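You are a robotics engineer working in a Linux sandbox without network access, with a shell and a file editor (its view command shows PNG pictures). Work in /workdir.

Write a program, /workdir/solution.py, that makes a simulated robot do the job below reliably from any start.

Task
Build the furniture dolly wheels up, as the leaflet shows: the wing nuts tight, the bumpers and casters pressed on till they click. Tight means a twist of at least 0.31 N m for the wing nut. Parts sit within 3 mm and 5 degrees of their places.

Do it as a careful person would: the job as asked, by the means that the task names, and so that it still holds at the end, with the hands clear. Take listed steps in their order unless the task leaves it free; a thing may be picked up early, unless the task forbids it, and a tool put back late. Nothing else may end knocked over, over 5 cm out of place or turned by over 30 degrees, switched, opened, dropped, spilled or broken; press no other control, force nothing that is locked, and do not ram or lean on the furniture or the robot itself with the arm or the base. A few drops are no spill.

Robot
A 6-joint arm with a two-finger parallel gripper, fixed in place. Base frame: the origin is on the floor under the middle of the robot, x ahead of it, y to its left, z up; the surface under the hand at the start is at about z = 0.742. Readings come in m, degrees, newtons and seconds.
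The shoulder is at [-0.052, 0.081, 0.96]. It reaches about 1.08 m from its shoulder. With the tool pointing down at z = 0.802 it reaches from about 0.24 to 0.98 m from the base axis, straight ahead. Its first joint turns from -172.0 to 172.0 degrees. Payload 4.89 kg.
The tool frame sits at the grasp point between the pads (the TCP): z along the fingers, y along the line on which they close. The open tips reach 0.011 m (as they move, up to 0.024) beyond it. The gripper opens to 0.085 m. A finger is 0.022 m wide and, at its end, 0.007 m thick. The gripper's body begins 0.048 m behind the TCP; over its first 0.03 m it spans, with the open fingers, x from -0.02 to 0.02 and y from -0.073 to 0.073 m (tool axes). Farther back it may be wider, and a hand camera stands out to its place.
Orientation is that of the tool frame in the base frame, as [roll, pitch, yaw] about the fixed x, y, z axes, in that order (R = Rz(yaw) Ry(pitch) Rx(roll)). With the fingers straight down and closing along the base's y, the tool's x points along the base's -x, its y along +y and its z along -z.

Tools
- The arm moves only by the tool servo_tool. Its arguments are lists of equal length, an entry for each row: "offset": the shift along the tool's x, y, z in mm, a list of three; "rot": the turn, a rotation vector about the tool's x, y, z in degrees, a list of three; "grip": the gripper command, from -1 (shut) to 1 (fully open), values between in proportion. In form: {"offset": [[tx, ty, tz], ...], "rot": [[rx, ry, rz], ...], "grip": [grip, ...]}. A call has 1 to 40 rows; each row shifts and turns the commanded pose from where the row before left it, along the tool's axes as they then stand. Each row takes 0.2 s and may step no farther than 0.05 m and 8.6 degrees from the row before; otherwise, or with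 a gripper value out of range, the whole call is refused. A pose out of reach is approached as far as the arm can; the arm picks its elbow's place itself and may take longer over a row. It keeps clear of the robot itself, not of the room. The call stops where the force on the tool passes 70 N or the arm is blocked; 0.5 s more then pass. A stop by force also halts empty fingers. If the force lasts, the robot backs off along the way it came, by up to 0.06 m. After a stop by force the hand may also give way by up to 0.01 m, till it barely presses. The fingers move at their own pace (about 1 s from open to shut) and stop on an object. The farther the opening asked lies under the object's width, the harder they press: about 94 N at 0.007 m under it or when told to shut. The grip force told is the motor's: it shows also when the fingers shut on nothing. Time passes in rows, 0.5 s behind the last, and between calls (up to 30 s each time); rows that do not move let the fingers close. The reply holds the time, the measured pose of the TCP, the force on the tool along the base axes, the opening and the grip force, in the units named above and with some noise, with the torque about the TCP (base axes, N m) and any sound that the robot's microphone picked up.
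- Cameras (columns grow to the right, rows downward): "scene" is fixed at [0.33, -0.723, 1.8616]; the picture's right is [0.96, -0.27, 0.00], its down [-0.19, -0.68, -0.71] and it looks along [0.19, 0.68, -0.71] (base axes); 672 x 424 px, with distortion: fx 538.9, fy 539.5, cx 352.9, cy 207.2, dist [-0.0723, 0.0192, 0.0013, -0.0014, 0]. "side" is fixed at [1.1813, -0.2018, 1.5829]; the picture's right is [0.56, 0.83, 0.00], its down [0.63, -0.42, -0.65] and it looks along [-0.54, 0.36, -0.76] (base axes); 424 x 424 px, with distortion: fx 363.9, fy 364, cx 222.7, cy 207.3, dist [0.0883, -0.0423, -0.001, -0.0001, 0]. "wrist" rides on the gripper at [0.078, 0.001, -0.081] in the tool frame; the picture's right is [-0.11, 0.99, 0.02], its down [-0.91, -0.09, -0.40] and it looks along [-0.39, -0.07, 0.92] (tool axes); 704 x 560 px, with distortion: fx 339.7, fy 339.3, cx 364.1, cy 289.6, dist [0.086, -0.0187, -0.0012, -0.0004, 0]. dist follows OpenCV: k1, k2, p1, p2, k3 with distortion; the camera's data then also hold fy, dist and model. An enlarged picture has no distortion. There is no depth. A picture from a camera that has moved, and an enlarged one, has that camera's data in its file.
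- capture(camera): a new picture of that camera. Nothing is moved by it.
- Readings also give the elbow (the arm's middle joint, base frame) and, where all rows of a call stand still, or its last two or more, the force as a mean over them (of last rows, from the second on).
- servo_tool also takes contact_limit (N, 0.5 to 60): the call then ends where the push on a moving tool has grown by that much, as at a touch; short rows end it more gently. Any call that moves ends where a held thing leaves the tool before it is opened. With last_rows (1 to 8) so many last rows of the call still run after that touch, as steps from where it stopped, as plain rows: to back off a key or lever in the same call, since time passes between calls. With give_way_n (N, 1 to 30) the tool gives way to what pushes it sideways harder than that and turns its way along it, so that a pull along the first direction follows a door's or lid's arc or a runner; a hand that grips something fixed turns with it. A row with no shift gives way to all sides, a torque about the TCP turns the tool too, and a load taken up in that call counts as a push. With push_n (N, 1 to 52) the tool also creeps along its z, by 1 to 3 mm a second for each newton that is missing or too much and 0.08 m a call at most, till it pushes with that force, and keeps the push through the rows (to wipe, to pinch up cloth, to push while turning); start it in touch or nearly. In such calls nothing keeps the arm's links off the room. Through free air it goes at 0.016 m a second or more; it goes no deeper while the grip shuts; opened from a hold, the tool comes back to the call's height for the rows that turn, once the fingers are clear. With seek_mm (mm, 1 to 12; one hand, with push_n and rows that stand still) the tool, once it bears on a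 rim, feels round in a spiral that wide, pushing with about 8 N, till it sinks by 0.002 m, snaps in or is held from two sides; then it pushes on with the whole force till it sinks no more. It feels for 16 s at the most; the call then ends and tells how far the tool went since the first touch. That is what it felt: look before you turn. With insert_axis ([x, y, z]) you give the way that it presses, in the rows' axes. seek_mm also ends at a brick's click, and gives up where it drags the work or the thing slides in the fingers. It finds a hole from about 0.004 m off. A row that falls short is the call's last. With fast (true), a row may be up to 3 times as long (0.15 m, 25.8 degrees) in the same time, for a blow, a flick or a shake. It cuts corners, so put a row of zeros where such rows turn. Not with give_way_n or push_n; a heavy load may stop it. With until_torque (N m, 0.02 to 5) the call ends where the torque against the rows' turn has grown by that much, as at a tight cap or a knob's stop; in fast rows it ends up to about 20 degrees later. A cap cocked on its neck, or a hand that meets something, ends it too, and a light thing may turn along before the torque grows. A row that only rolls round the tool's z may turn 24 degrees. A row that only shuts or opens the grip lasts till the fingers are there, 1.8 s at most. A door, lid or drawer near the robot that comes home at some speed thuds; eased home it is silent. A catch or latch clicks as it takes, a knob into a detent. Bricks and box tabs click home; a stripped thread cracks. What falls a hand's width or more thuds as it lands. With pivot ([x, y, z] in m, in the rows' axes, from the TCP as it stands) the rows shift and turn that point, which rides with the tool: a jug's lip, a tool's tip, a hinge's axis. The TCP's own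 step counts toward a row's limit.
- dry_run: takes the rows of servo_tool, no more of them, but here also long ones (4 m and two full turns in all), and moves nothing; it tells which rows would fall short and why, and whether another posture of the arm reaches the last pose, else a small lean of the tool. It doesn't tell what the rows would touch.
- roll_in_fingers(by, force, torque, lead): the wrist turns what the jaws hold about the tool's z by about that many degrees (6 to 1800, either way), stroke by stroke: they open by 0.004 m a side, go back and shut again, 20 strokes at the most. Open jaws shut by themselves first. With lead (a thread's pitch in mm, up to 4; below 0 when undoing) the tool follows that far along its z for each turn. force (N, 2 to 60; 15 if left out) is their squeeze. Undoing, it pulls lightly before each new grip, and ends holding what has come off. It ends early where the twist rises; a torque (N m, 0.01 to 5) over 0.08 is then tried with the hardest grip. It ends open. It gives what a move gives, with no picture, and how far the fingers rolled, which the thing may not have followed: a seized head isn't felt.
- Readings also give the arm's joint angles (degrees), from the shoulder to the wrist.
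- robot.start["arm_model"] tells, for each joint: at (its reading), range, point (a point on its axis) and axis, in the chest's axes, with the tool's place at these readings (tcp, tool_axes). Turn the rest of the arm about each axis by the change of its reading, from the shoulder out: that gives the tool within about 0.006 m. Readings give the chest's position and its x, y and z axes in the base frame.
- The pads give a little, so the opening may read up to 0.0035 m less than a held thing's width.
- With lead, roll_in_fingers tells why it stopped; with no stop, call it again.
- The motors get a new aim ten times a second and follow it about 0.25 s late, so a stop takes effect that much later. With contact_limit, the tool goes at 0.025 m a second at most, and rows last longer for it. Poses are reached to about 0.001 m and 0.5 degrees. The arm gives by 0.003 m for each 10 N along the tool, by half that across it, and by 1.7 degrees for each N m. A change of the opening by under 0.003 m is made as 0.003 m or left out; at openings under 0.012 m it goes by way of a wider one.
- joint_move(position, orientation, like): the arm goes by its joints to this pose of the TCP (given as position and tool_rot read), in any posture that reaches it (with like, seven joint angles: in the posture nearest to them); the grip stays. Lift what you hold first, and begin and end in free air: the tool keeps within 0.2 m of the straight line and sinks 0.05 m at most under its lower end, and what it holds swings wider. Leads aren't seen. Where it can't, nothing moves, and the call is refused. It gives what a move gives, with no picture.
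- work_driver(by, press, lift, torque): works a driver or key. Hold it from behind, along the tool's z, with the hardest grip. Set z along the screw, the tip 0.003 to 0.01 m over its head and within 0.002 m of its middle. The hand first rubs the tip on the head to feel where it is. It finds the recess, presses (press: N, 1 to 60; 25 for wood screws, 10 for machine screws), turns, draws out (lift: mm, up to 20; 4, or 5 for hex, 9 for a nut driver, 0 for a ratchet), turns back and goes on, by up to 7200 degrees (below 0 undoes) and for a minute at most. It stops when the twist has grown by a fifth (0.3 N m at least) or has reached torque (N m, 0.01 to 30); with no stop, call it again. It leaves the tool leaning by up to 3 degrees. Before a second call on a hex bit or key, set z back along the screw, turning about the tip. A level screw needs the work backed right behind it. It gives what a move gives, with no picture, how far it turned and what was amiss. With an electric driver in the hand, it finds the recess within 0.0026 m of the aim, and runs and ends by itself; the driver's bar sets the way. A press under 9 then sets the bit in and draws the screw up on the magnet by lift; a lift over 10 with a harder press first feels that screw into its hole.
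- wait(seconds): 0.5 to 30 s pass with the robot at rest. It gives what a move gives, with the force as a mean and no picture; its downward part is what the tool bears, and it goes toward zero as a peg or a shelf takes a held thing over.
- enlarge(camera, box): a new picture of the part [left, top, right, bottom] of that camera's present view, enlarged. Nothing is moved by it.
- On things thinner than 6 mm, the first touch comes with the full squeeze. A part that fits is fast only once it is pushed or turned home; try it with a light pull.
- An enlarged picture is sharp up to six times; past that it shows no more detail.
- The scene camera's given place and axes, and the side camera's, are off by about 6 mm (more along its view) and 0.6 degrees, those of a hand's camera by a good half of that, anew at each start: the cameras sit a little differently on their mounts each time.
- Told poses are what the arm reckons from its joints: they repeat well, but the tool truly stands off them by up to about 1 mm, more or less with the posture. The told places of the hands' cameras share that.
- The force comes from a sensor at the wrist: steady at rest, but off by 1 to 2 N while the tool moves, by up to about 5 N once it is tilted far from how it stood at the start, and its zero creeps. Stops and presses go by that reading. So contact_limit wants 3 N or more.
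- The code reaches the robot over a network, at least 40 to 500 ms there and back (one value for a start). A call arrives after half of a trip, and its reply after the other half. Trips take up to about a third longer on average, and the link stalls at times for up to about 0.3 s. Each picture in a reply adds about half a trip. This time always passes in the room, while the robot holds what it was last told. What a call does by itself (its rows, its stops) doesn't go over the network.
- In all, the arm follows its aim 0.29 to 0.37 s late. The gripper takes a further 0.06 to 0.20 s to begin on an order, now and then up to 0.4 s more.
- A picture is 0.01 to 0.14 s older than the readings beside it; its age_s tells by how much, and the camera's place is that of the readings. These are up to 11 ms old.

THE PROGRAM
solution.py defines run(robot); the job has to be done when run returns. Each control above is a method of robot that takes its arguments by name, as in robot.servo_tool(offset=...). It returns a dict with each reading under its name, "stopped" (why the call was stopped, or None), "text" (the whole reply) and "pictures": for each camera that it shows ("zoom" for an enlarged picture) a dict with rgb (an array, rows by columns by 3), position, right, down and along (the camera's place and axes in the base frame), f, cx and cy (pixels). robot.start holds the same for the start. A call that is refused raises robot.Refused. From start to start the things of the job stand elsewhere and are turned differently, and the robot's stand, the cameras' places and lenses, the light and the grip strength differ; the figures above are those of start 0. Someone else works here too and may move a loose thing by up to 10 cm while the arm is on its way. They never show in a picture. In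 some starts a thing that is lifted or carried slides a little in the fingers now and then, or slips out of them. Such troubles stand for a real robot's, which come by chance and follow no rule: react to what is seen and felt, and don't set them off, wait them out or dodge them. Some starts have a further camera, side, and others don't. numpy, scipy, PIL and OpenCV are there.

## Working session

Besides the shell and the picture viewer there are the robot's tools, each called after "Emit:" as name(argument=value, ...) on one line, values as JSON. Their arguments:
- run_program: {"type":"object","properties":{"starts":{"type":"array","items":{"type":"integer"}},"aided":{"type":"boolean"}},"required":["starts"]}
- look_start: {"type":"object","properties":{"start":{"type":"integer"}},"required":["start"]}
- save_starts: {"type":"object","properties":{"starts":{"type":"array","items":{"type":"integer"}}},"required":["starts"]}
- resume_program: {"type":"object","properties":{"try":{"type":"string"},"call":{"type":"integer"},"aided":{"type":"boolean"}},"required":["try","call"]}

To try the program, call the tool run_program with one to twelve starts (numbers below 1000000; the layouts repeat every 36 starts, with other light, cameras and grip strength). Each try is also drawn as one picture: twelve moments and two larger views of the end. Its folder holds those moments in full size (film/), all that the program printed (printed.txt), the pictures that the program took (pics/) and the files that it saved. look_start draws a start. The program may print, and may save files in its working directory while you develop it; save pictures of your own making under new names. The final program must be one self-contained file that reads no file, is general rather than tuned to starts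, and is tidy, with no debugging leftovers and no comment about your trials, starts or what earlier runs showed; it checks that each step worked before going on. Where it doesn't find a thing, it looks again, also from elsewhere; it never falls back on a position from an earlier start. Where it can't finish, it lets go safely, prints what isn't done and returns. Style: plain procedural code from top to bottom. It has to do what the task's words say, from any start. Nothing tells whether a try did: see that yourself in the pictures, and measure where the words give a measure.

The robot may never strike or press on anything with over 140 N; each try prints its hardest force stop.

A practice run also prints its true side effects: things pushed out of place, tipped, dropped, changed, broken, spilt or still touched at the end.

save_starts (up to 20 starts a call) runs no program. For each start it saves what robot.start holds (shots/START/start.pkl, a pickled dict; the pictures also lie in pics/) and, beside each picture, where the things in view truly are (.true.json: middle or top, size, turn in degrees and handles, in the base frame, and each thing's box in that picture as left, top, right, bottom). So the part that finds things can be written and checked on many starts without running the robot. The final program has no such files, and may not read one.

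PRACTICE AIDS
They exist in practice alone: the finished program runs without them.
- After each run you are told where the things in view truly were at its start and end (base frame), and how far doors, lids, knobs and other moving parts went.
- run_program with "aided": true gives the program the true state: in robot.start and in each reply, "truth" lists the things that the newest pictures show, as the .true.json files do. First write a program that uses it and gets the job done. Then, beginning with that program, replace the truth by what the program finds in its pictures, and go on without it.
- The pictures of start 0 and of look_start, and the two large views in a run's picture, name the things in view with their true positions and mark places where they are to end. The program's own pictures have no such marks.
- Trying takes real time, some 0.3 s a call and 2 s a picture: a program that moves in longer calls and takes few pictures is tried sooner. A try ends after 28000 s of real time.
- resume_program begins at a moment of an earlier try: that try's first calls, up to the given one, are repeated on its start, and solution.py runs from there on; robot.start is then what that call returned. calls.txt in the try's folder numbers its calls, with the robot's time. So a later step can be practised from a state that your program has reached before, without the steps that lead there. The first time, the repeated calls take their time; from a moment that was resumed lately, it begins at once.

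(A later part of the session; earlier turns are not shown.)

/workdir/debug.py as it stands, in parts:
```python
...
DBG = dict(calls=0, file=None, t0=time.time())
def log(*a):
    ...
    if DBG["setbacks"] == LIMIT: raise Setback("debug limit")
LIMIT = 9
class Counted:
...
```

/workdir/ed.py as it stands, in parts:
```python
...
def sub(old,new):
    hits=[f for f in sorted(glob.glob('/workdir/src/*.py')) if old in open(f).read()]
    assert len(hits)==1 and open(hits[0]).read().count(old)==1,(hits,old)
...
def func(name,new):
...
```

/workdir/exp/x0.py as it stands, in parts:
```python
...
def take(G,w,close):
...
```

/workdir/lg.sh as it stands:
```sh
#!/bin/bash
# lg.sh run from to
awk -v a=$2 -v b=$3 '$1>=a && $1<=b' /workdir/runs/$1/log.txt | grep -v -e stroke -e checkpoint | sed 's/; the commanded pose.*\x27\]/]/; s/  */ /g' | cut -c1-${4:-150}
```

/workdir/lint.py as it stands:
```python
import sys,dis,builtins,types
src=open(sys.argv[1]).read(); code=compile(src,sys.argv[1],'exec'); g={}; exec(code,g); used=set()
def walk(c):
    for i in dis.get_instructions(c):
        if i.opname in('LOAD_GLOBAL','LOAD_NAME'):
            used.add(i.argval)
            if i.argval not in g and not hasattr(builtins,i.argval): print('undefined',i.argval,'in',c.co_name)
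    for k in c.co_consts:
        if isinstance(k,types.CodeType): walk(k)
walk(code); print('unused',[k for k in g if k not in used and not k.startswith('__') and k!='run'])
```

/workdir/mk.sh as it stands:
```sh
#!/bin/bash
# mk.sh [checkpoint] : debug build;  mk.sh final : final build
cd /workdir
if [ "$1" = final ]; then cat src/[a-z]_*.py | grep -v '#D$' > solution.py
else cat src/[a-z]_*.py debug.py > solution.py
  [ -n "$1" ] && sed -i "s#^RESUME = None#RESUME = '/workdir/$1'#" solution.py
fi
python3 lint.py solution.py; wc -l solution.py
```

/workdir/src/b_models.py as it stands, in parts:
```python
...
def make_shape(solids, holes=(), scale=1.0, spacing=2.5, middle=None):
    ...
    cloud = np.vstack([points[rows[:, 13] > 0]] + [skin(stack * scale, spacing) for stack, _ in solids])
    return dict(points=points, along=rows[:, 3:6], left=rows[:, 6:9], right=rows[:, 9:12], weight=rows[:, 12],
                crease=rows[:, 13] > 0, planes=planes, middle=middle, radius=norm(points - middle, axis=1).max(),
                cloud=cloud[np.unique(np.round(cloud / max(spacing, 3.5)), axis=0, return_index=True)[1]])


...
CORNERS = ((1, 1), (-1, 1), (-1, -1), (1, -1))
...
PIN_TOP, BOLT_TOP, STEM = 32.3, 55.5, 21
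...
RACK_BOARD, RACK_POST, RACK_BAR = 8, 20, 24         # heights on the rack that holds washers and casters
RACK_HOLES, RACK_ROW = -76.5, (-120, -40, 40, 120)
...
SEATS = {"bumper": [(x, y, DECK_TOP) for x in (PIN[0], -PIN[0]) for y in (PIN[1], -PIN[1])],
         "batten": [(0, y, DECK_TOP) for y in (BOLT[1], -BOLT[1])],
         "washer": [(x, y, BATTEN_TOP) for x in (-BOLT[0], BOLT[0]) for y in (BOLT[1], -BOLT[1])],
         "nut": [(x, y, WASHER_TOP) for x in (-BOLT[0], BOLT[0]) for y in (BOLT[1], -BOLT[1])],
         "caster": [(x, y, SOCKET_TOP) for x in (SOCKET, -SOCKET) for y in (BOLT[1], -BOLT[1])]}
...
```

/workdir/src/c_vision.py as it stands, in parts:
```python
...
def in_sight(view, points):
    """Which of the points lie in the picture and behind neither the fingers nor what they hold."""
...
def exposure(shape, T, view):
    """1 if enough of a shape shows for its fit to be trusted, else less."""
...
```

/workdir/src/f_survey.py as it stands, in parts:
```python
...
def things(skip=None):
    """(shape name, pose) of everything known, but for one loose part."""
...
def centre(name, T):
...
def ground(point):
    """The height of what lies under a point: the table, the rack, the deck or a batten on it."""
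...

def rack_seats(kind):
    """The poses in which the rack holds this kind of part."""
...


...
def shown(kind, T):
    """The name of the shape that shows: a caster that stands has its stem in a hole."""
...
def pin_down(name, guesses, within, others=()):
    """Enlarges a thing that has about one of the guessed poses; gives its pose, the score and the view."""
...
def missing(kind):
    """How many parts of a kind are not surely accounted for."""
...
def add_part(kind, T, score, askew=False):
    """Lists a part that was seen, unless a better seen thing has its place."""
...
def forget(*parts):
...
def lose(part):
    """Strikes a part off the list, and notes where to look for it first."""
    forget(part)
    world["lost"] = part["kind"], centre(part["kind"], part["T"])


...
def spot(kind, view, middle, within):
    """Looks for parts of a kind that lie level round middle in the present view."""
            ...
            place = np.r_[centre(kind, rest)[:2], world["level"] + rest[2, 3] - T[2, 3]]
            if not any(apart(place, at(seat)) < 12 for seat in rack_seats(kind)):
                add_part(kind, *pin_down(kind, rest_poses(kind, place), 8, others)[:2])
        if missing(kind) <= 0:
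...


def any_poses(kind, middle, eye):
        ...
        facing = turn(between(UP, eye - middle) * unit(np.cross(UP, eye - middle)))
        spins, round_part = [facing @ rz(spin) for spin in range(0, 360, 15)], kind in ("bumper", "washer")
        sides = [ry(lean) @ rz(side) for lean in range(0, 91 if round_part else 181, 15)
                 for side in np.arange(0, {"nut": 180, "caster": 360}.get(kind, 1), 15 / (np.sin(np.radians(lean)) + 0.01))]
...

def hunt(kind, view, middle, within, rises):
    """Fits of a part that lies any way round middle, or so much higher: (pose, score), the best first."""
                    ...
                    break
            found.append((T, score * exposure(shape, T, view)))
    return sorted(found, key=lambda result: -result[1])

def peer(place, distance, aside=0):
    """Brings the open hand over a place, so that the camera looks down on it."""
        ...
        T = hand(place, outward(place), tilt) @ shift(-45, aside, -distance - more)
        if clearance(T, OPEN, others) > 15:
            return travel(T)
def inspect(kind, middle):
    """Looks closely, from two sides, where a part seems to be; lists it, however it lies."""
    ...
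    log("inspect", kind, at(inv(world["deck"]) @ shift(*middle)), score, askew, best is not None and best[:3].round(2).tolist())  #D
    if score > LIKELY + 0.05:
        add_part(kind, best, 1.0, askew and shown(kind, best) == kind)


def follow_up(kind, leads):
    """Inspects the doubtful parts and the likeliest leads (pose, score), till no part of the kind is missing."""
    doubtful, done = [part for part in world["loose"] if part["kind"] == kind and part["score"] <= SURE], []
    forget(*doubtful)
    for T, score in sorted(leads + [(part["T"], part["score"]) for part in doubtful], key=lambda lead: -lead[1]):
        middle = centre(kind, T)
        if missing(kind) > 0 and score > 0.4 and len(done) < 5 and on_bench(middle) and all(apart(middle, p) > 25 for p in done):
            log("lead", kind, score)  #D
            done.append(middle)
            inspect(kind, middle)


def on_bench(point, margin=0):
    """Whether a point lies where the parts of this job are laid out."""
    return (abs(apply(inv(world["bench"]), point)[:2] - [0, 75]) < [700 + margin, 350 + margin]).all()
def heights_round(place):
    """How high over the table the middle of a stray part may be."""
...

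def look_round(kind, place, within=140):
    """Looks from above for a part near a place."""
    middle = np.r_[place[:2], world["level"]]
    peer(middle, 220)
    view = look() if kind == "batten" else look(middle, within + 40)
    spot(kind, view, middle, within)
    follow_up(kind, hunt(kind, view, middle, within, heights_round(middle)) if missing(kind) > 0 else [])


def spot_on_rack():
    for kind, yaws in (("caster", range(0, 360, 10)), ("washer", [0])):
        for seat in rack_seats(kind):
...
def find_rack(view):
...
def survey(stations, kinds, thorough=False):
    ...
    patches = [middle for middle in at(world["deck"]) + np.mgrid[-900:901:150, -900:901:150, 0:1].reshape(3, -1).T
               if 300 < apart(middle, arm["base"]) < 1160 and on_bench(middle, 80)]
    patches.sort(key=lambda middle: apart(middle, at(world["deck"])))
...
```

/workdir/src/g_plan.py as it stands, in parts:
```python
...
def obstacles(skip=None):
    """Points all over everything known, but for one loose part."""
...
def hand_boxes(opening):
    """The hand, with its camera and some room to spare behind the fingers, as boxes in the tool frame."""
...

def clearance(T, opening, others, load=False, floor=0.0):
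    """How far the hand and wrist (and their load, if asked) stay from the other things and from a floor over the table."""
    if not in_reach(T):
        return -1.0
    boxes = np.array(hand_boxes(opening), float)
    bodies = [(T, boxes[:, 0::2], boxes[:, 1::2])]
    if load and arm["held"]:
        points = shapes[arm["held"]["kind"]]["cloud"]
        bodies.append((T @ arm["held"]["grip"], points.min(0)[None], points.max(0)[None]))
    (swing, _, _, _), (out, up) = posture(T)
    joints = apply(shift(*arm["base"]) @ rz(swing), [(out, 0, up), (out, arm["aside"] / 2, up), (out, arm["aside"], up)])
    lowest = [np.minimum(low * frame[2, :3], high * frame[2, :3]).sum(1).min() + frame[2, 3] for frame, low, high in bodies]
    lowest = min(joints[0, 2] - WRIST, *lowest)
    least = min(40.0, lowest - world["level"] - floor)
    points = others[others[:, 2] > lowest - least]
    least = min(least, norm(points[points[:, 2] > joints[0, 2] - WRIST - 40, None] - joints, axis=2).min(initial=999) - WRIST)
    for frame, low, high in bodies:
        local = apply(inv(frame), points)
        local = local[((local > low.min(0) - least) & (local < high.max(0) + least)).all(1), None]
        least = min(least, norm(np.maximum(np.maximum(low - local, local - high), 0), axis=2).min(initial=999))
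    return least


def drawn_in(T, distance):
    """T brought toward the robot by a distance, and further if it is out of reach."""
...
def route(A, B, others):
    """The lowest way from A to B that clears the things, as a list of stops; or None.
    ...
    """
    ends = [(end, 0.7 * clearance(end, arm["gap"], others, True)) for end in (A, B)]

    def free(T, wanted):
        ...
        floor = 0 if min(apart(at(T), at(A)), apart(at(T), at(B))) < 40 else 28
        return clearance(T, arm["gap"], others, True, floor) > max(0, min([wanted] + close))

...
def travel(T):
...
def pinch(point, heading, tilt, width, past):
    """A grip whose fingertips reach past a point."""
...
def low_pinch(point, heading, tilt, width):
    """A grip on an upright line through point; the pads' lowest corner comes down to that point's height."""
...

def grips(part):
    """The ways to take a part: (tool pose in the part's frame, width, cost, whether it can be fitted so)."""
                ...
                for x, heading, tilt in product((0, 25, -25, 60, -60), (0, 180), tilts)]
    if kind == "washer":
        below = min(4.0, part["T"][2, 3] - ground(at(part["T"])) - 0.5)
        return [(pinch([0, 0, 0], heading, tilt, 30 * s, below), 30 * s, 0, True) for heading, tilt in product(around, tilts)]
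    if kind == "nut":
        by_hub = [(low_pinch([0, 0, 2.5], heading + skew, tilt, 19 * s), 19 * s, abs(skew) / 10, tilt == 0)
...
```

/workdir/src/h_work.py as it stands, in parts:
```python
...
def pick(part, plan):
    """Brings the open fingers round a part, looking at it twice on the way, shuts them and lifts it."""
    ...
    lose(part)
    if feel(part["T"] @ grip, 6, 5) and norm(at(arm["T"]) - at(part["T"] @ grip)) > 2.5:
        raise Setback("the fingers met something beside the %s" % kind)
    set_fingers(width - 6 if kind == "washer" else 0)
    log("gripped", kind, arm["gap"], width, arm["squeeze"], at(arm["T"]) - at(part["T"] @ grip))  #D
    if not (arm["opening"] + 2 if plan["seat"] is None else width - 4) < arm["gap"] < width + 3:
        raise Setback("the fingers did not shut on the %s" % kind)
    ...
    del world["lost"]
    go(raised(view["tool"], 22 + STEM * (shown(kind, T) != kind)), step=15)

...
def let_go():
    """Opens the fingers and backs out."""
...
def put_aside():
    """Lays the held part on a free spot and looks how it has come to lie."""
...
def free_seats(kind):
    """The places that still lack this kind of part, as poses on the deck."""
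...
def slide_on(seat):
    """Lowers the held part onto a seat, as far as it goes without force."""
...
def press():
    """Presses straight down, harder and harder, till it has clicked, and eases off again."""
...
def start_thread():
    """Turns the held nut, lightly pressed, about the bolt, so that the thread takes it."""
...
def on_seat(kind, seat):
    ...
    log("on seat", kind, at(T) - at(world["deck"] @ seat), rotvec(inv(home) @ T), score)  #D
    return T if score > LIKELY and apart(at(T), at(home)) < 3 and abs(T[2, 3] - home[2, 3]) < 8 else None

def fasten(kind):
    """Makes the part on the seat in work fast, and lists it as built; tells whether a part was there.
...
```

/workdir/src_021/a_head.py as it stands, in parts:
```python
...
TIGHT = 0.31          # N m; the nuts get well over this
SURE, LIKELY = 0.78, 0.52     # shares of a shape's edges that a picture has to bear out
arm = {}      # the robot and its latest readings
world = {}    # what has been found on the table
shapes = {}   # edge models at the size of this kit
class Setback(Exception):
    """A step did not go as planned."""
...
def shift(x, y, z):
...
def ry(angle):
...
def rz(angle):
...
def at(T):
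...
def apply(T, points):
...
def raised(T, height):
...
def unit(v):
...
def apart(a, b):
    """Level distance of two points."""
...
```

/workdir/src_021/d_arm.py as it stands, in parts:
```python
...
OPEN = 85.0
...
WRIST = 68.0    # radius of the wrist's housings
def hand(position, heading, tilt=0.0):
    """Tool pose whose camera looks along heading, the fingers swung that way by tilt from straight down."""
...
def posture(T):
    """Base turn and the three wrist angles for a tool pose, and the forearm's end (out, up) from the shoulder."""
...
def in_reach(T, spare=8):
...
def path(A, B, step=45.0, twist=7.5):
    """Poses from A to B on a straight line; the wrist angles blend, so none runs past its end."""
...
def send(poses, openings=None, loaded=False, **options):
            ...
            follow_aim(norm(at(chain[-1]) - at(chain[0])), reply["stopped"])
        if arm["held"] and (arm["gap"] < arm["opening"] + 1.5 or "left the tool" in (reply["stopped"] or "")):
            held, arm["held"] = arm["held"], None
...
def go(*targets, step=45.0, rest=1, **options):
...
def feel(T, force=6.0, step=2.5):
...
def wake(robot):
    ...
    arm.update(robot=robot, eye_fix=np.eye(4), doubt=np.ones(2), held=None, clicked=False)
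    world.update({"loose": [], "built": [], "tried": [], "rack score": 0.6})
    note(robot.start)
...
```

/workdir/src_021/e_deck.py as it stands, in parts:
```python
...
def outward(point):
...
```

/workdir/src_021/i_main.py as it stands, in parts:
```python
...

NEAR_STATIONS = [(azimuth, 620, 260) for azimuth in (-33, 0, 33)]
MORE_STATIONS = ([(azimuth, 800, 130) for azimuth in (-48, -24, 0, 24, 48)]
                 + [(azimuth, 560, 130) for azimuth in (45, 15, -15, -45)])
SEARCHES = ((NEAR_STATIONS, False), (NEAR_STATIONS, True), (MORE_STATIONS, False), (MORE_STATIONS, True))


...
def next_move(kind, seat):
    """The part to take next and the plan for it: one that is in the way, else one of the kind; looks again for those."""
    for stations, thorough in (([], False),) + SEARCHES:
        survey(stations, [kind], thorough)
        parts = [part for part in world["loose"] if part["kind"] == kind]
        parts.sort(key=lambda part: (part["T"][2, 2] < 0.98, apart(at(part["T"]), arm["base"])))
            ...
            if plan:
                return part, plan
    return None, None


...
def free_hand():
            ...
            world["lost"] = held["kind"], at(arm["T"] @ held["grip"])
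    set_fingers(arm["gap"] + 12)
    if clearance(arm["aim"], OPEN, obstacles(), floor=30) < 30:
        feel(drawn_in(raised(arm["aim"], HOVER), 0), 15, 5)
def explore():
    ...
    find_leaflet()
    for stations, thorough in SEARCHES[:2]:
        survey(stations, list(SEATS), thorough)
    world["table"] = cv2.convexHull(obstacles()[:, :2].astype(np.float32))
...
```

```bash
cd /workdir && cat > /tmp/e1.py <<'EOF'
import sys; sys.path.insert(0,'/workdir')
from ed import *

sub('''SURE, LIKELY = 0.78, 0.52     # shares''','''SURE, FAIR, LIKELY = 0.78, 0.72, 0.52     # shares''')
sub('''"tried": [], "rack score": 0.6})''','''"tried": [], "empty": [], "rack score": 0.6, "tight": False})''')
sub('''arm["gap"] < arm["opening"] + 1.5 or''','''arm["gap"] < arm["opening"] + 1 or''')

# ---- survey
func('rack_seats','''
def holders(kind):
    """The poses in which this kind of part may stand ready: on the rack or, a caster, loose in a socket."""
    if kind not in ("washer", "caster"):
        return []
    x, z = (0, RACK_POST) if kind == "washer" else (RACK_HOLES, RACK_BAR)
    poses = [world["rack"] @ shift(*np.array([x, y, z]) * world["scale"]) for y in RACK_ROW if "rack" in world]
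    return poses + [world["deck"] @ seat for seat in free_seats(kind) if kind == "caster" and not free_seats("nut")]
''')
sub('''for seat in rack_seats(kind)):
                add_part''','''for seat in holders(kind)):
                add_part''')
func('spot_on_rack','''
def spot_in_holders(kind):
    yaws = range(0, 360, 10) if kind == "caster" else [0]
    for seat in holders(kind):
        if in_sight(sight(arm["T"]), cloud(kind, seat)).all():
            add_part(kind, *pin_down(shown(kind, seat), [seat @ rz(yaw) for yaw in yaws], 5)[:2])
''')
sub('''        spins, round_part = [facing @ rz(spin) for spin in range(0, 360, 15)], kind in ("bumper", "washer")
        sides = [ry(lean) @ rz(side) for lean in range(0, 91 if round_part else 181, 15)''',
'''        spins = [facing @ rz(spin) for spin in range(0, 360, 15)]
        sides = [ry(lean) @ rz(side) for lean in range(0, {"washer": 61, "bumper": 91}.get(kind, 181), 15)''')
sub('''            found.append((T, score * exposure(shape, T, view)))
''','''            if kind != "washer" or abs(T[:3, 2] @ unit(eye - at(T))) > 0.4:    # edge-on, any line looks like one
                found.append((T, score * exposure(shape, T, view)))
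''')
sub('''    if score > LIKELY + 0.05:
        add_part(kind, best, 1.0, askew and shown(kind, best) == kind)
''','''    if score < FAIR or not add_part(kind, best, max(score, SURE + 0.01), askew and shown(kind, best) == kind):
        world["empty"].append((kind, middle))
''')
func('follow_up','''
def follow_up(kind, leads):
    """Inspects the doubtful parts and the likeliest leads (pose, score), till no part of the kind is missing."""
    doubtful, looks = [part for part in world["loose"] if part["kind"] == kind and part["score"] <= SURE], 5
    forget(*doubtful)
    for T, score in sorted(leads + [(part["T"], part["score"]) for part in doubtful], key=lambda lead: -lead[1]):
        middle = centre(kind, T)
        settled = world["empty"] + [(name, centre(name, other)) for name, other in things()]
        fresh = all(name != kind or apart(middle, place) > 20 for name, place in settled)
        if missing(kind) > 0 and looks and score > 0.4 and fresh and on_bench(middle):
            log("lead", kind, score)  #D
            looks -= 1
            inspect(kind, middle)
''')
func('look_round','''
def look_round(kind, place, within=140):
    """Looks from above for a part near a place."""
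    middle, before = np.r_[place[:2], world["level"]], missing(kind)
    peer(middle, 220)
    spot_in_holders(kind)
    view = look() if kind == "batten" else look(middle, within + 40)
    if missing(kind) >= before:
        spot(kind, view, middle, within)
    follow_up(kind, hunt(kind, view, middle, within, heights_round(middle)) if missing(kind) >= max(before, 1) else [])
''')
func('survey','''
def survey(places, kinds, thorough=False):
    """Scans the table, patch by patch, from places high over the bench. A thorough scan is for parts that lie askew."""
    stations = [drawn_in(hand(place, outward(place)), 0) for place in apply(world["bench"], places)]
    square, leads = 100 * np.c_[np.array(CORNERS + ((0, 0),)), np.zeros(5)], {kind: [] for kind in kinds}

    def best_for(middle):
        return max(stations, key=lambda T: (in_sight(sight(T), middle + square).sum(), -apart(middle, at(T))))

    patches = [(middle, best_for(middle)) for middle in at(world["deck"]) + np.mgrid[-900:901:150, -900:901:150, 0:1].reshape(3, -1).T
               if stations and 300 < apart(middle, arm["base"]) < 1200 and on_bench(middle, 60)]
    world["rack score"] = min(world["rack score"], FAIR)
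    for station in stations:
        if all(missing(kind) <= 0 for kind in kinds):
            break
        set_fingers(OPEN)
        travel(station)
        view = look()
        if missing("washer") + missing("caster") > 0:
            find_rack(view)
            spot_in_holders("caster")
            spot_in_holders("washer")
        areas = [(at(station), 300, ["batten"])]
        areas += [(middle, 95, ["caster", "nut", "washer", "bumper"]) for middle, best in patches if best is station]
        for middle, within, sought in areas:
            wanted, middle = [kind for kind in sought if kind in kinds and missing(kind) > 0], np.r_[middle[:2], world["level"]]
            patch = look(middle, within + 40) if wanted and within < 100 else view
            for kind in wanted:
                if thorough:
                    leads[kind] += hunt(kind, patch, middle, within, heights_round(middle))[:6]
                else:
                    spot(kind, patch, middle, within)
        for kind in kinds if thorough else ():
            follow_up(kind, [lead for lead in leads[kind] if lead[1] > FAIR])
    for kind in kinds:
        follow_up(kind, leads[kind])
''')
sub('''NEAR_STATIONS = [(azimuth, 620, 260) for azimuth in (-33, 0, 33)]
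MORE_STATIONS = ([(azimuth, 800, 130) for azimuth in (-48, -24, 0, 24, 48)]
                 + [(azimuth, 560, 130) for azimuth in (45, 15, -15, -45)])
SEARCHES = ((NEAR_STATIONS, False), (NEAR_STATIONS, True), (MORE_STATIONS, False), (MORE_STATIONS, True))
''','''HIGH_PLACES = [(x * side, y, 480) for side, y in ((1, -110), (-1, 130)) for x in (380, 0, -380)]
LOW_PLACES = [(x * side, y, 350) for side, y in ((1, -90), (-1, 230)) for x in (-500, -250, 0, 250, 500)]
SEARCHES = ((HIGH_PLACES, False), (HIGH_PLACES, True), (LOW_PLACES, False), (LOW_PLACES, True))
''')

# ---- clearance and routes
sub('''    return dict(points=points, along=rows[:, 3:6], left=rows[:, 6:9], right=rows[:, 9:12], weight=rows[:, 12],
                crease=rows[:, 13] > 0, planes=planes, middle=middle, radius=norm(points - middle, axis=1).max(),
                cloud=cloud[np.unique(np.round(cloud / max(spacing, 3.5)), axis=0, return_index=True)[1]])
''','''    cloud = cloud[np.unique(np.round(cloud / max(spacing, 3.5)), axis=0, return_index=True)[1]]
    return dict(points=points, along=rows[:, 3:6], left=rows[:, 6:9], right=rows[:, 9:12], weight=rows[:, 12],
                crease=rows[:, 13] > 0, planes=planes, middle=middle, radius=norm(points - middle, axis=1).max(),
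                cloud=cloud, tree=KDTree(cloud))
''')
func('clearance','''
def clearance(T, opening, others, load=False, floor=0.0):
    """How far the hand and wrist (and their load, if asked) stay from the other things and from a floor over the table."""
    if not in_reach(T):
        return -99.0
    boxes, held = np.array(hand_boxes(opening), float), load and arm["held"]
    low, high = boxes[:, 0::2], boxes[:, 1::2]
    (swing, _, _, _), (out, up) = posture(T)
    joints = apply(shift(*arm["base"]) @ rz(swing), [(out, 0, up), (out, arm["aside"] / 2, up), (out, arm["aside"], up)])
    carried = cloud(held["kind"], T @ held["grip"]) if held else joints
    lowest = min(joints[0, 2] - WRIST, carried[:, 2].min(), np.minimum(low * T[2, :3], high * T[2, :3]).sum(1).min() + T[2, 3])
    least = min(40.0, lowest - world["level"] - floor)
    points = others[others[:, 2] > lowest - least]
    least = min(least, norm(points[points[:, 2] > joints[0, 2] - WRIST - 40, None] - joints, axis=2).min(initial=999) - WRIST)
    local = apply(inv(T), points)
    local = local[((local > low.min(0) - least) & (local < high.max(0) + least)).all(1), None]
    least = min(least, norm(np.maximum(np.maximum(low - local, local - high), 0), axis=2).min(initial=999))
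    if held:
        near = points[((points > carried.min(0) - least) & (points < carried.max(0) + least)).all(1)]
        least = min(least, shapes[held["kind"]]["tree"].query(apply(inv(T @ held["grip"]), near))[0].min(initial=999) - 2)
    return least
''')
sub('''    ends = [(end, 0.7 * clearance(end, arm["gap"], others, True)) for end in (A, B)]
''','''    here, there = (clearance(end, arm["gap"], others, True) for end in (A, B))
    ends = (A, min(0.7 * here, here - 2)), (B, max(0.7 * there, 0))
''')
sub('''floor) > max(0, min([wanted] + close))''','''floor) > min([wanted] + close)''')

# ---- flat washers
sub('''def grips(part):''','''def lies_flat(part):
    """Whether a washer lies on a top, with no room for the fingertips under its rim."""
    return part["kind"] == "washer" and part["T"][2, 3] - ground(at(part["T"])) < 4


def grips(part):''')
sub('''    if kind == "washer":
        below = min(4.0, part["T"][2, 3] - ground(at(part["T"])) - 0.5)
        return [(pinch([0, 0, 0], heading, tilt, 30 * s, below), 30 * s, 0, True) for heading, tilt in product(around, tilts)]
''','''    if lies_flat(part):    # upright pads climb over it; their corners do not
        return [(low_pinch([0, 0, 0.6], heading, tilt, 30 * s), 30 * s, 0, True) for heading, tilt in product(around, (42, -45))]
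    if kind == "washer":
        return [(pinch([0, 0, 0], heading, tilt, 30 * s, 4), 30 * s, 0, True) for heading, tilt in product(around, tilts)]
''')
sub('''    if feel(part["T"] @ grip, 6, 5) and norm(at(arm["T"]) - at(part["T"] @ grip)) > 2.5:
        raise Setback("the fingers met something beside the %s" % kind)
    set_fingers(width - 6 if kind == "washer" else 0)
''','''    flat = lies_flat(part)
    touched = feel(part["T"] @ grip, 6, 5) or flat and feel(raised(arm["aim"], -6), 4, 1.5)
    if touched and norm(at(arm["T"]) - at(part["T"] @ grip)) > 2.5 + flat:
        raise Setback("the fingers met something beside the %s" % kind)
    if flat:    # the pads have to bear on the top as they shut
        send([raised(arm["aim"], -4)] * 3, loaded=True)
        set_fingers(width, loaded=True)
    set_fingers(width - 4.5 if flat else width - 6 if kind == "washer" else 0, loaded=flat)
''')
sub('''    if not (arm["opening"] + 2 if plan["seat"] is None else width - 4) < arm["gap"] < width + 3:''',
    '''    if not max(arm["opening"] + 1, 0 if plan["seat"] is None else width - 4) < arm["gap"] < width + 3:''')
sub('''    go(raised(view["tool"], 22 + STEM * (shown(kind, T) != kind)), step=15)''',
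    '''    go(raised(view["tool"], 22 + STEM * (shown(kind, T) != kind or part["askew"])), step=15)''')
sub('''    return T if score > LIKELY and apart''','''    return T if score > LIKELY + 0.05 and apart''')

# ---- the job
sub('''    for stations, thorough in (([], False),) + SEARCHES:
        survey(stations, [kind], thorough)
''','''    for places, thorough in ((None, False),) + SEARCHES:
        if places:
            survey(places, [kind], thorough)
        follow_up(kind, [])
''')
sub('''if stations and 300 <''','''if 300 <''')
sub('''                return part, plan
    return None, None''','''                return part, plan
        forget(*parts)
    return None, None''')
sub('''    for stations, thorough in SEARCHES[:2]:
        survey(stations, list(SEATS), thorough)''','''    for places, thorough in SEARCHES[:2]:
        survey(places, list(SEATS), thorough)''')
func('mount','''
def bring(kind, seat):
    """Takes a part and sets it on the seat; one that lies badly is only moved. Tells whether there was one to take."""
    part, plan = next_move(kind, seat)
    if not plan:
        return False
    world["tried"].append(part["T"] @ plan["grip"])
    pick(part, plan)
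    world["tried"].clear()
    if plan["seat"] is None:
        put_aside()
        return True
    world["in work"], world["tight"], arm["clicked"] = plan["seat"], False, False
    slide_on(plan["seat"])
    if kind == "nut":
        start_thread()
    if kind == "caster" and plan["grip"][2, 2] < -0.99:
        press()
    let_go()
    return True


def mount(kind, seat):
    """One attempt to fill a seat. Tells whether there was anything to try."""
    if "lost" in world and "in work" not in world:
        look_round(*world.pop("lost"))
    for part in beside(kind, world["deck"] @ seat, 6):
        if part["kind"] == kind and part["T"][2, 2] > 0.98 and apart(at(part["T"]), at(world["deck"] @ seat)) < 2.5:
            forget(part)
            world["in work"] = seat
    if "in work" not in world and not bring(kind, seat):
        return False
    if "in work" in world:
        done, seat = fasten(kind), world.pop("in work")
        if not done:
            world.setdefault("lost", (kind, at(world["deck"] @ seat)))
            raise Setback("the %s is not on its place" % kind)
        world.pop("lost", None)
        world["tight"] = arm["clicked"] = False
    return True
''')
sub('''    set_fingers(arm["gap"] + 12)
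''','''    set_fingers(arm["gap"] + 12, loaded=True)
''')
sub('''    forget(part)
    world["lost"] = part["kind"], centre(part["kind"], part["T"])''','''    forget(part)
    world.update(lost=(part["kind"], centre(part["kind"], part["T"])), empty=[])''')
EOF
python3 /tmp/e1.py && sed -i 's/^LIMIT = 9/LIMIT = 22/' debug.py && ./mk.sh
```

```text
unused []
1837 solution.py
```

```bash
cd /workdir && cat >> debug.py <<'EOF'

DROPS = {}
_travel = travel
def travel(T):
    held = arm["held"]
    rng = DBG.setdefault("rng", np.random.default_rng(int(abs(world["level"]) * 1e6) % 100000))
    if held and DROPS.get(held["kind"], 0) > 0 and rng.random() < 0.6:
        stops = route(arm["aim"], T, obstacles())
        if stops:
            DROPS[held["kind"]] -= 1
            poses = [arm["aim"]]
            for S in stops: poses += path(poses[-1], S) + [S]
            k = max(2, int(len(poses) * rng.random() ** 0.6))
            rows = (poses + poses[-1:] * 2)[1:k + 2]
            arm["held"] = None
            send(rows, [arm["opening"]] * (len(rows) - 2) + [held["width"] + 8] * 2)
            world["lost"] = held["kind"], at(arm["T"] @ held["grip"])
            log("FORCED", held["kind"], apply(inv(world["deck"]), world["lost"][1]))
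            raise Setback("forced drop " + held["kind"])
    _travel(T)
EOF
ls runs/021_start14/ck*; ./mk.sh runs/021_start14/ck564.pkl
```

```text
runs/021_start14/ck254.pkl
runs/021_start14/ck267.pkl
runs/021_start14/ck308.pkl
runs/021_start14/ck326.pkl
runs/021_start14/ck358.pkl
runs/021_start14/ck390.pkl
runs/021_start14/ck422.pkl
runs/021_start14/ck444.pkl
runs/021_start14/ck466.pkl
runs/021_start14/ck487.pkl
runs/021_start14/ck508.pkl
runs/021_start14/ck529.pkl
runs/021_start14/ck540.pkl
runs/021_start14/ck545.pkl
runs/021_start14/ck564.pkl
runs/021_start14/ck584.pkl
runs/021_start14/ck603.pkl
runs/021_start14/ck623.pkl
runs/021_start14/ck642.pkl
runs/021_start14/ck663.pkl
unused []
1857 solution.py
```

Emit:
resume_program(try="021_start14", call=564)

```text
start 14: the program ran to its end; ended at 2531 s after 542 calls; force stops 0; side effects: none; picture: runs/026_start14/film.png
truly, at the start (base frame, m): caster batten middle [0.208, 0.743, 0.757], turned 52.0 degrees; caster batten middle [0.094, 0.729, 0.757], turned 52.0 degrees; washer middle [0.643, 0.251, 0.765], turned -34.0 degrees; washer middle [0.686, 0.323, 0.765], turned 133.0 degrees; washer middle [0.729, 0.398, 0.765], turned -40.0 degrees; washer middle [0.774, 0.471, 0.765], turned -11.0 degrees; corner bumper middle [0.203, 0.48, 0.751], turned 115.0 degrees; wing nut middle [0.809, 0.155, 0.755], turned -98.0 degrees; caster middle [0.504, 0.328, 0.773], turned 25.0 degrees; corner bumper middle [0.06, 0.931, 0.751], turned 133.0 degrees; wing nut middle [0.664, 0.287, 0.763], turned 144.0 degrees; caster middle [0.876, 0.285, 0.76], turned -31.0 degrees; corner bumper middle [0.212, 0.963, 0.751], turned -59.0 degrees; wing nut middle [0.865, 0.44, 0.763], turned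 18.0 degrees; caster middle [0.476, 0.75, 0.76], turned -92.0 degrees; corner bumper middle [0.017, 0.814, 0.751], turned 165.0 degrees
truly, at the end (base frame, m): caster batten middle [0.387, 0.505, 0.776], turned -32.0 degrees; caster batten middle [0.458, 0.618, 0.776], turned -32.0 degrees; washer middle [0.414, 0.646, 0.789], turned 2.0 degrees; washer middle [0.343, 0.533, 0.789], turned 165.0 degrees; washer middle [0.502, 0.591, 0.789], turned -22.0 degrees; washer middle [0.43, 0.477, 0.789], turned -21.0 degrees; corner bumper middle [0.646, 0.562, 0.771], turned 74.0 degrees; wing nut middle [0.343, 0.533, 0.802], turned 178.0 degrees; caster middle [0.344, 0.689, 0.805], turned -32.0 degrees; corner bumper middle [0.325, 0.764, 0.771], turned 103.0 degrees; wing nut middle [0.414, 0.646, 0.802], turned -4.0 degrees; caster middle [0.507, 0.43, 0.805], turned -32.0 degrees; corner bumper middle [0.198, 0.561, 0.771], turned -71.0 degrees; wing nut middle [0.431, 0.478, 0.802], turned -21.0 degrees; caster middle [0.578, 0.543, 0.805], turned -32.0 degrees; corner bumper middle [0.519, 0.36, 0.771], turned 101.0 degrees
606 there is no room for the fingers.
1010 the caster slipped out of the fingers.
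1015 the caster is not on its place.
1106 The dolly is built.
```

```bash
cd /workdir && ./lg.sh 026_start14 564 625 170; ./lg.sh 026_start14 1000 1045 150
```

```text
571 1516s lead washer 1.0
577 1526s inspect washer [240.7 54.4 28.9] 0.99 False [[1.0, 0.0, -0.0, 654.8], [-0.0, 1.0, -0.0, 479.83], [0.0, 0.0, 1.0, 768.33]]
577 1526s found washer [240.9 54.5 25.8] 1.0 0.99
577 1526s plan washer [241. 55. 26.] 32.26 6.17 4.23 [ 24. 40. 14. -16.] [38. 42. 3. -4.]
580 1530s confirm washer [0.8 0.6 0. ] [ 0. -0. 0.2] 0.99
582 1532s confirm washer [0.1 0.4 0. ] [ 0. -0. 0.1] 0.99
587 1539s gripped washer 30.0 32.26 20.4 [-0.3 0. -0.4]
588 1539s in hand [ 0.8 1.5 -0. ] [ 0. -0. 0.] [-1.1 -0.9 0.4] [ 0.5 0.3 -0.3] 0.99
591 1543s check grip [-0. -0. -0.] [-0.1 -0. 0.1] 1.0 30.0 0
592 1543s check deck [ 0. -0.6 0.5] [-0. 0. 0.1] 0.92
593 1543s marks [[0.6, 0.8, 0.0, 1.0]]
595 1548s slid on [ 0.1 -0. 1.2] 14.52 1.55 [-2. 1.8 1. ]
600 1554s check deck [-0. -0.2 0.4] [-0.1 0. -0.1] 0.95
601 1554s on seat washer [-0.5 -0.5 0. ] [ 0. -0. 0.] 0.93
601 1554s plan nut [ 351. -104. 9.] 20.43 4.86 1.92 [14. 0. 0. 50.] [51. 0. 0. 3.]
604 1559s confirm nut [0.6 2.6 0. ] [-0. 0. 0.5] 0.92
606 1560s confirm nut [-0. -0.3 0. ] [ 0. -0. -0.8] 0.96
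606 1560s ## Trying again: there is no room for the fingers.
608 1566s plan nut [ 350. -102. 9.] 20.43 4.96 4.94 [ 14. 0. -0. -129.] [51. 0. 0. 3.]
611 1573s confirm nut [-0.1 0.6 0. ] [ 0. -0. 0.] 0.93
613 1574s confirm nut [-0.3 0.1 0. ] [ 0. -0. -0.2] 0.93
615 1578s gripped nut 19.2 20.43 43.7 [ 0.3 -0.1 0. ]
616 1578s in hand [0.1 0.4 0. ] [0. 0. 0.2] [ 0.4 -0.4 0.7] [0. 0.2 0.2] 0.96
619 1584s check grip [ 0.2 -0.1 1.9] [ 0.5 0.9 -3.1] 0.93 18.8 0
620 1584s check deck [-0.3 -0.1 0.3] [0.1 0.1 0. ] 0.98
621 1584s marks [[0.1, 0.2, 0.0, 1.0]]
623 1588s slid on [-0.1 0.5 9.6] 12.37 0.0 [0.2 1.6 0.4]
624 1593s thread 158.87 0.5 [-2.3 -3. 5.7] 0.02
1000 2374s on seat caster [-0. -0.3 1. ] [-0.2 0.1 0.4] 0.85
1000 2374s plan caster [ 46. 210. 18.] 53.77 10.93 0.57 [47. 2. -2. 9.] [ 79. -90. -59. 10.]
1003 2379s confirm caster [0.2 0. 0.1] [-0.6 -0.5 -0. ] 0.96
1005 2380s confirm caster [-0. -0. 0.] [-0. 0. 0.] 0.96
1007 2385s gripped caster 53.6 53.77 41.2 [ 0.2 -0.7 0.7]
1008 2385s in hand [ 0.4 0.4 -0.1] [-0.7 -0.2 1.2] [-0.4 -0.2 0.3] [-0.1 0.5 -0. ] 0.95
1010 2388s ! ['stopped in row 4: the held thing left the tool] [536.2 690.2 900.7] [-0.5 2.3 0.1]
1010 2388s ## Trying again: the caster slipped out of the fingers.
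1014 2393s check deck [ 0.3 -0.1 0.4] [-0. 0.1 0. ] 0.97
1015 2393s on seat caster [-7. -2.4 0.4] [ -2.3 -2.7 -80.6] 0.31
1015 2393s ## Trying again: the caster is not on its place.
1020 2398s found caster [ 35.1 203.1 17.7] -0.03 0.97
1020 2398s plan caster [ 35. 203. 18.] 53.77 12.71 1.33 [48. 2. -3. -8.] [ 78. -90. -59. -5.]
1023 2402s confirm caster [0.1 0.2 0.1] [-0.2 -0.3 -0. ] 0.94
1025 2403s confirm caster [0. 0.2 0. ] [-0. -0. -0.1] 0.94
1027 2408s gripped caster 53.6 53.77 41.9 [-0.1 -0.1 0.7]
1028 2408s in hand [0. 0. 0.1] [-0.2 -0.3 0.1] [-0.3 -0.4 0.3] [-0.2 0.4 -0. ] 0.9
1031 2415s check grip [-1.7 0. 2.2] [-0. 2.9 0. ] 0.98 53.2 -21.67
1032 2415s check deck [ 0.3 -0.4 -0.9] [-0.1 -0.1 -0.1] 0.92
1033 2415s marks [[-0.6, 0.4, 0.0, 0.99]]
1035 2419s tip in [-0.2 0.1 19.8] [-5.7 -2.4 0. ]
1036 2422s righted [-0.7 -0.1 18.1] [-5.2 -2.1 -0.1]
1037 2425s slid on [-0.1 -0.4 2.8] 22.58 4.0 [-5.6 -2.1 -0.2]
1042 2433s check deck [0.3 0. 0.3] [-0. 0.1 0.1] 0.81
1043 2433s on seat caster [-0. -0.1 1. ] [ 0.1 -0.2 -1.2] 0.88
1043 2433s found caster [-137.6 -66.8 48.3] 1.0 1.0
1043 2433s plan caster [-138. -67. 48.] 30.11 28.38 0.03 [58. -0. -0. 11.] [ 57. 0. 0. -91.]
```

```bash
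cd /workdir && ./mk.sh && echo 'DROPS.update(bumper=1, batten=1, washer=1, nut=2, caster=1); LIMIT = 30' >> solution.py
```

```text
unused []
1857 solution.py
```

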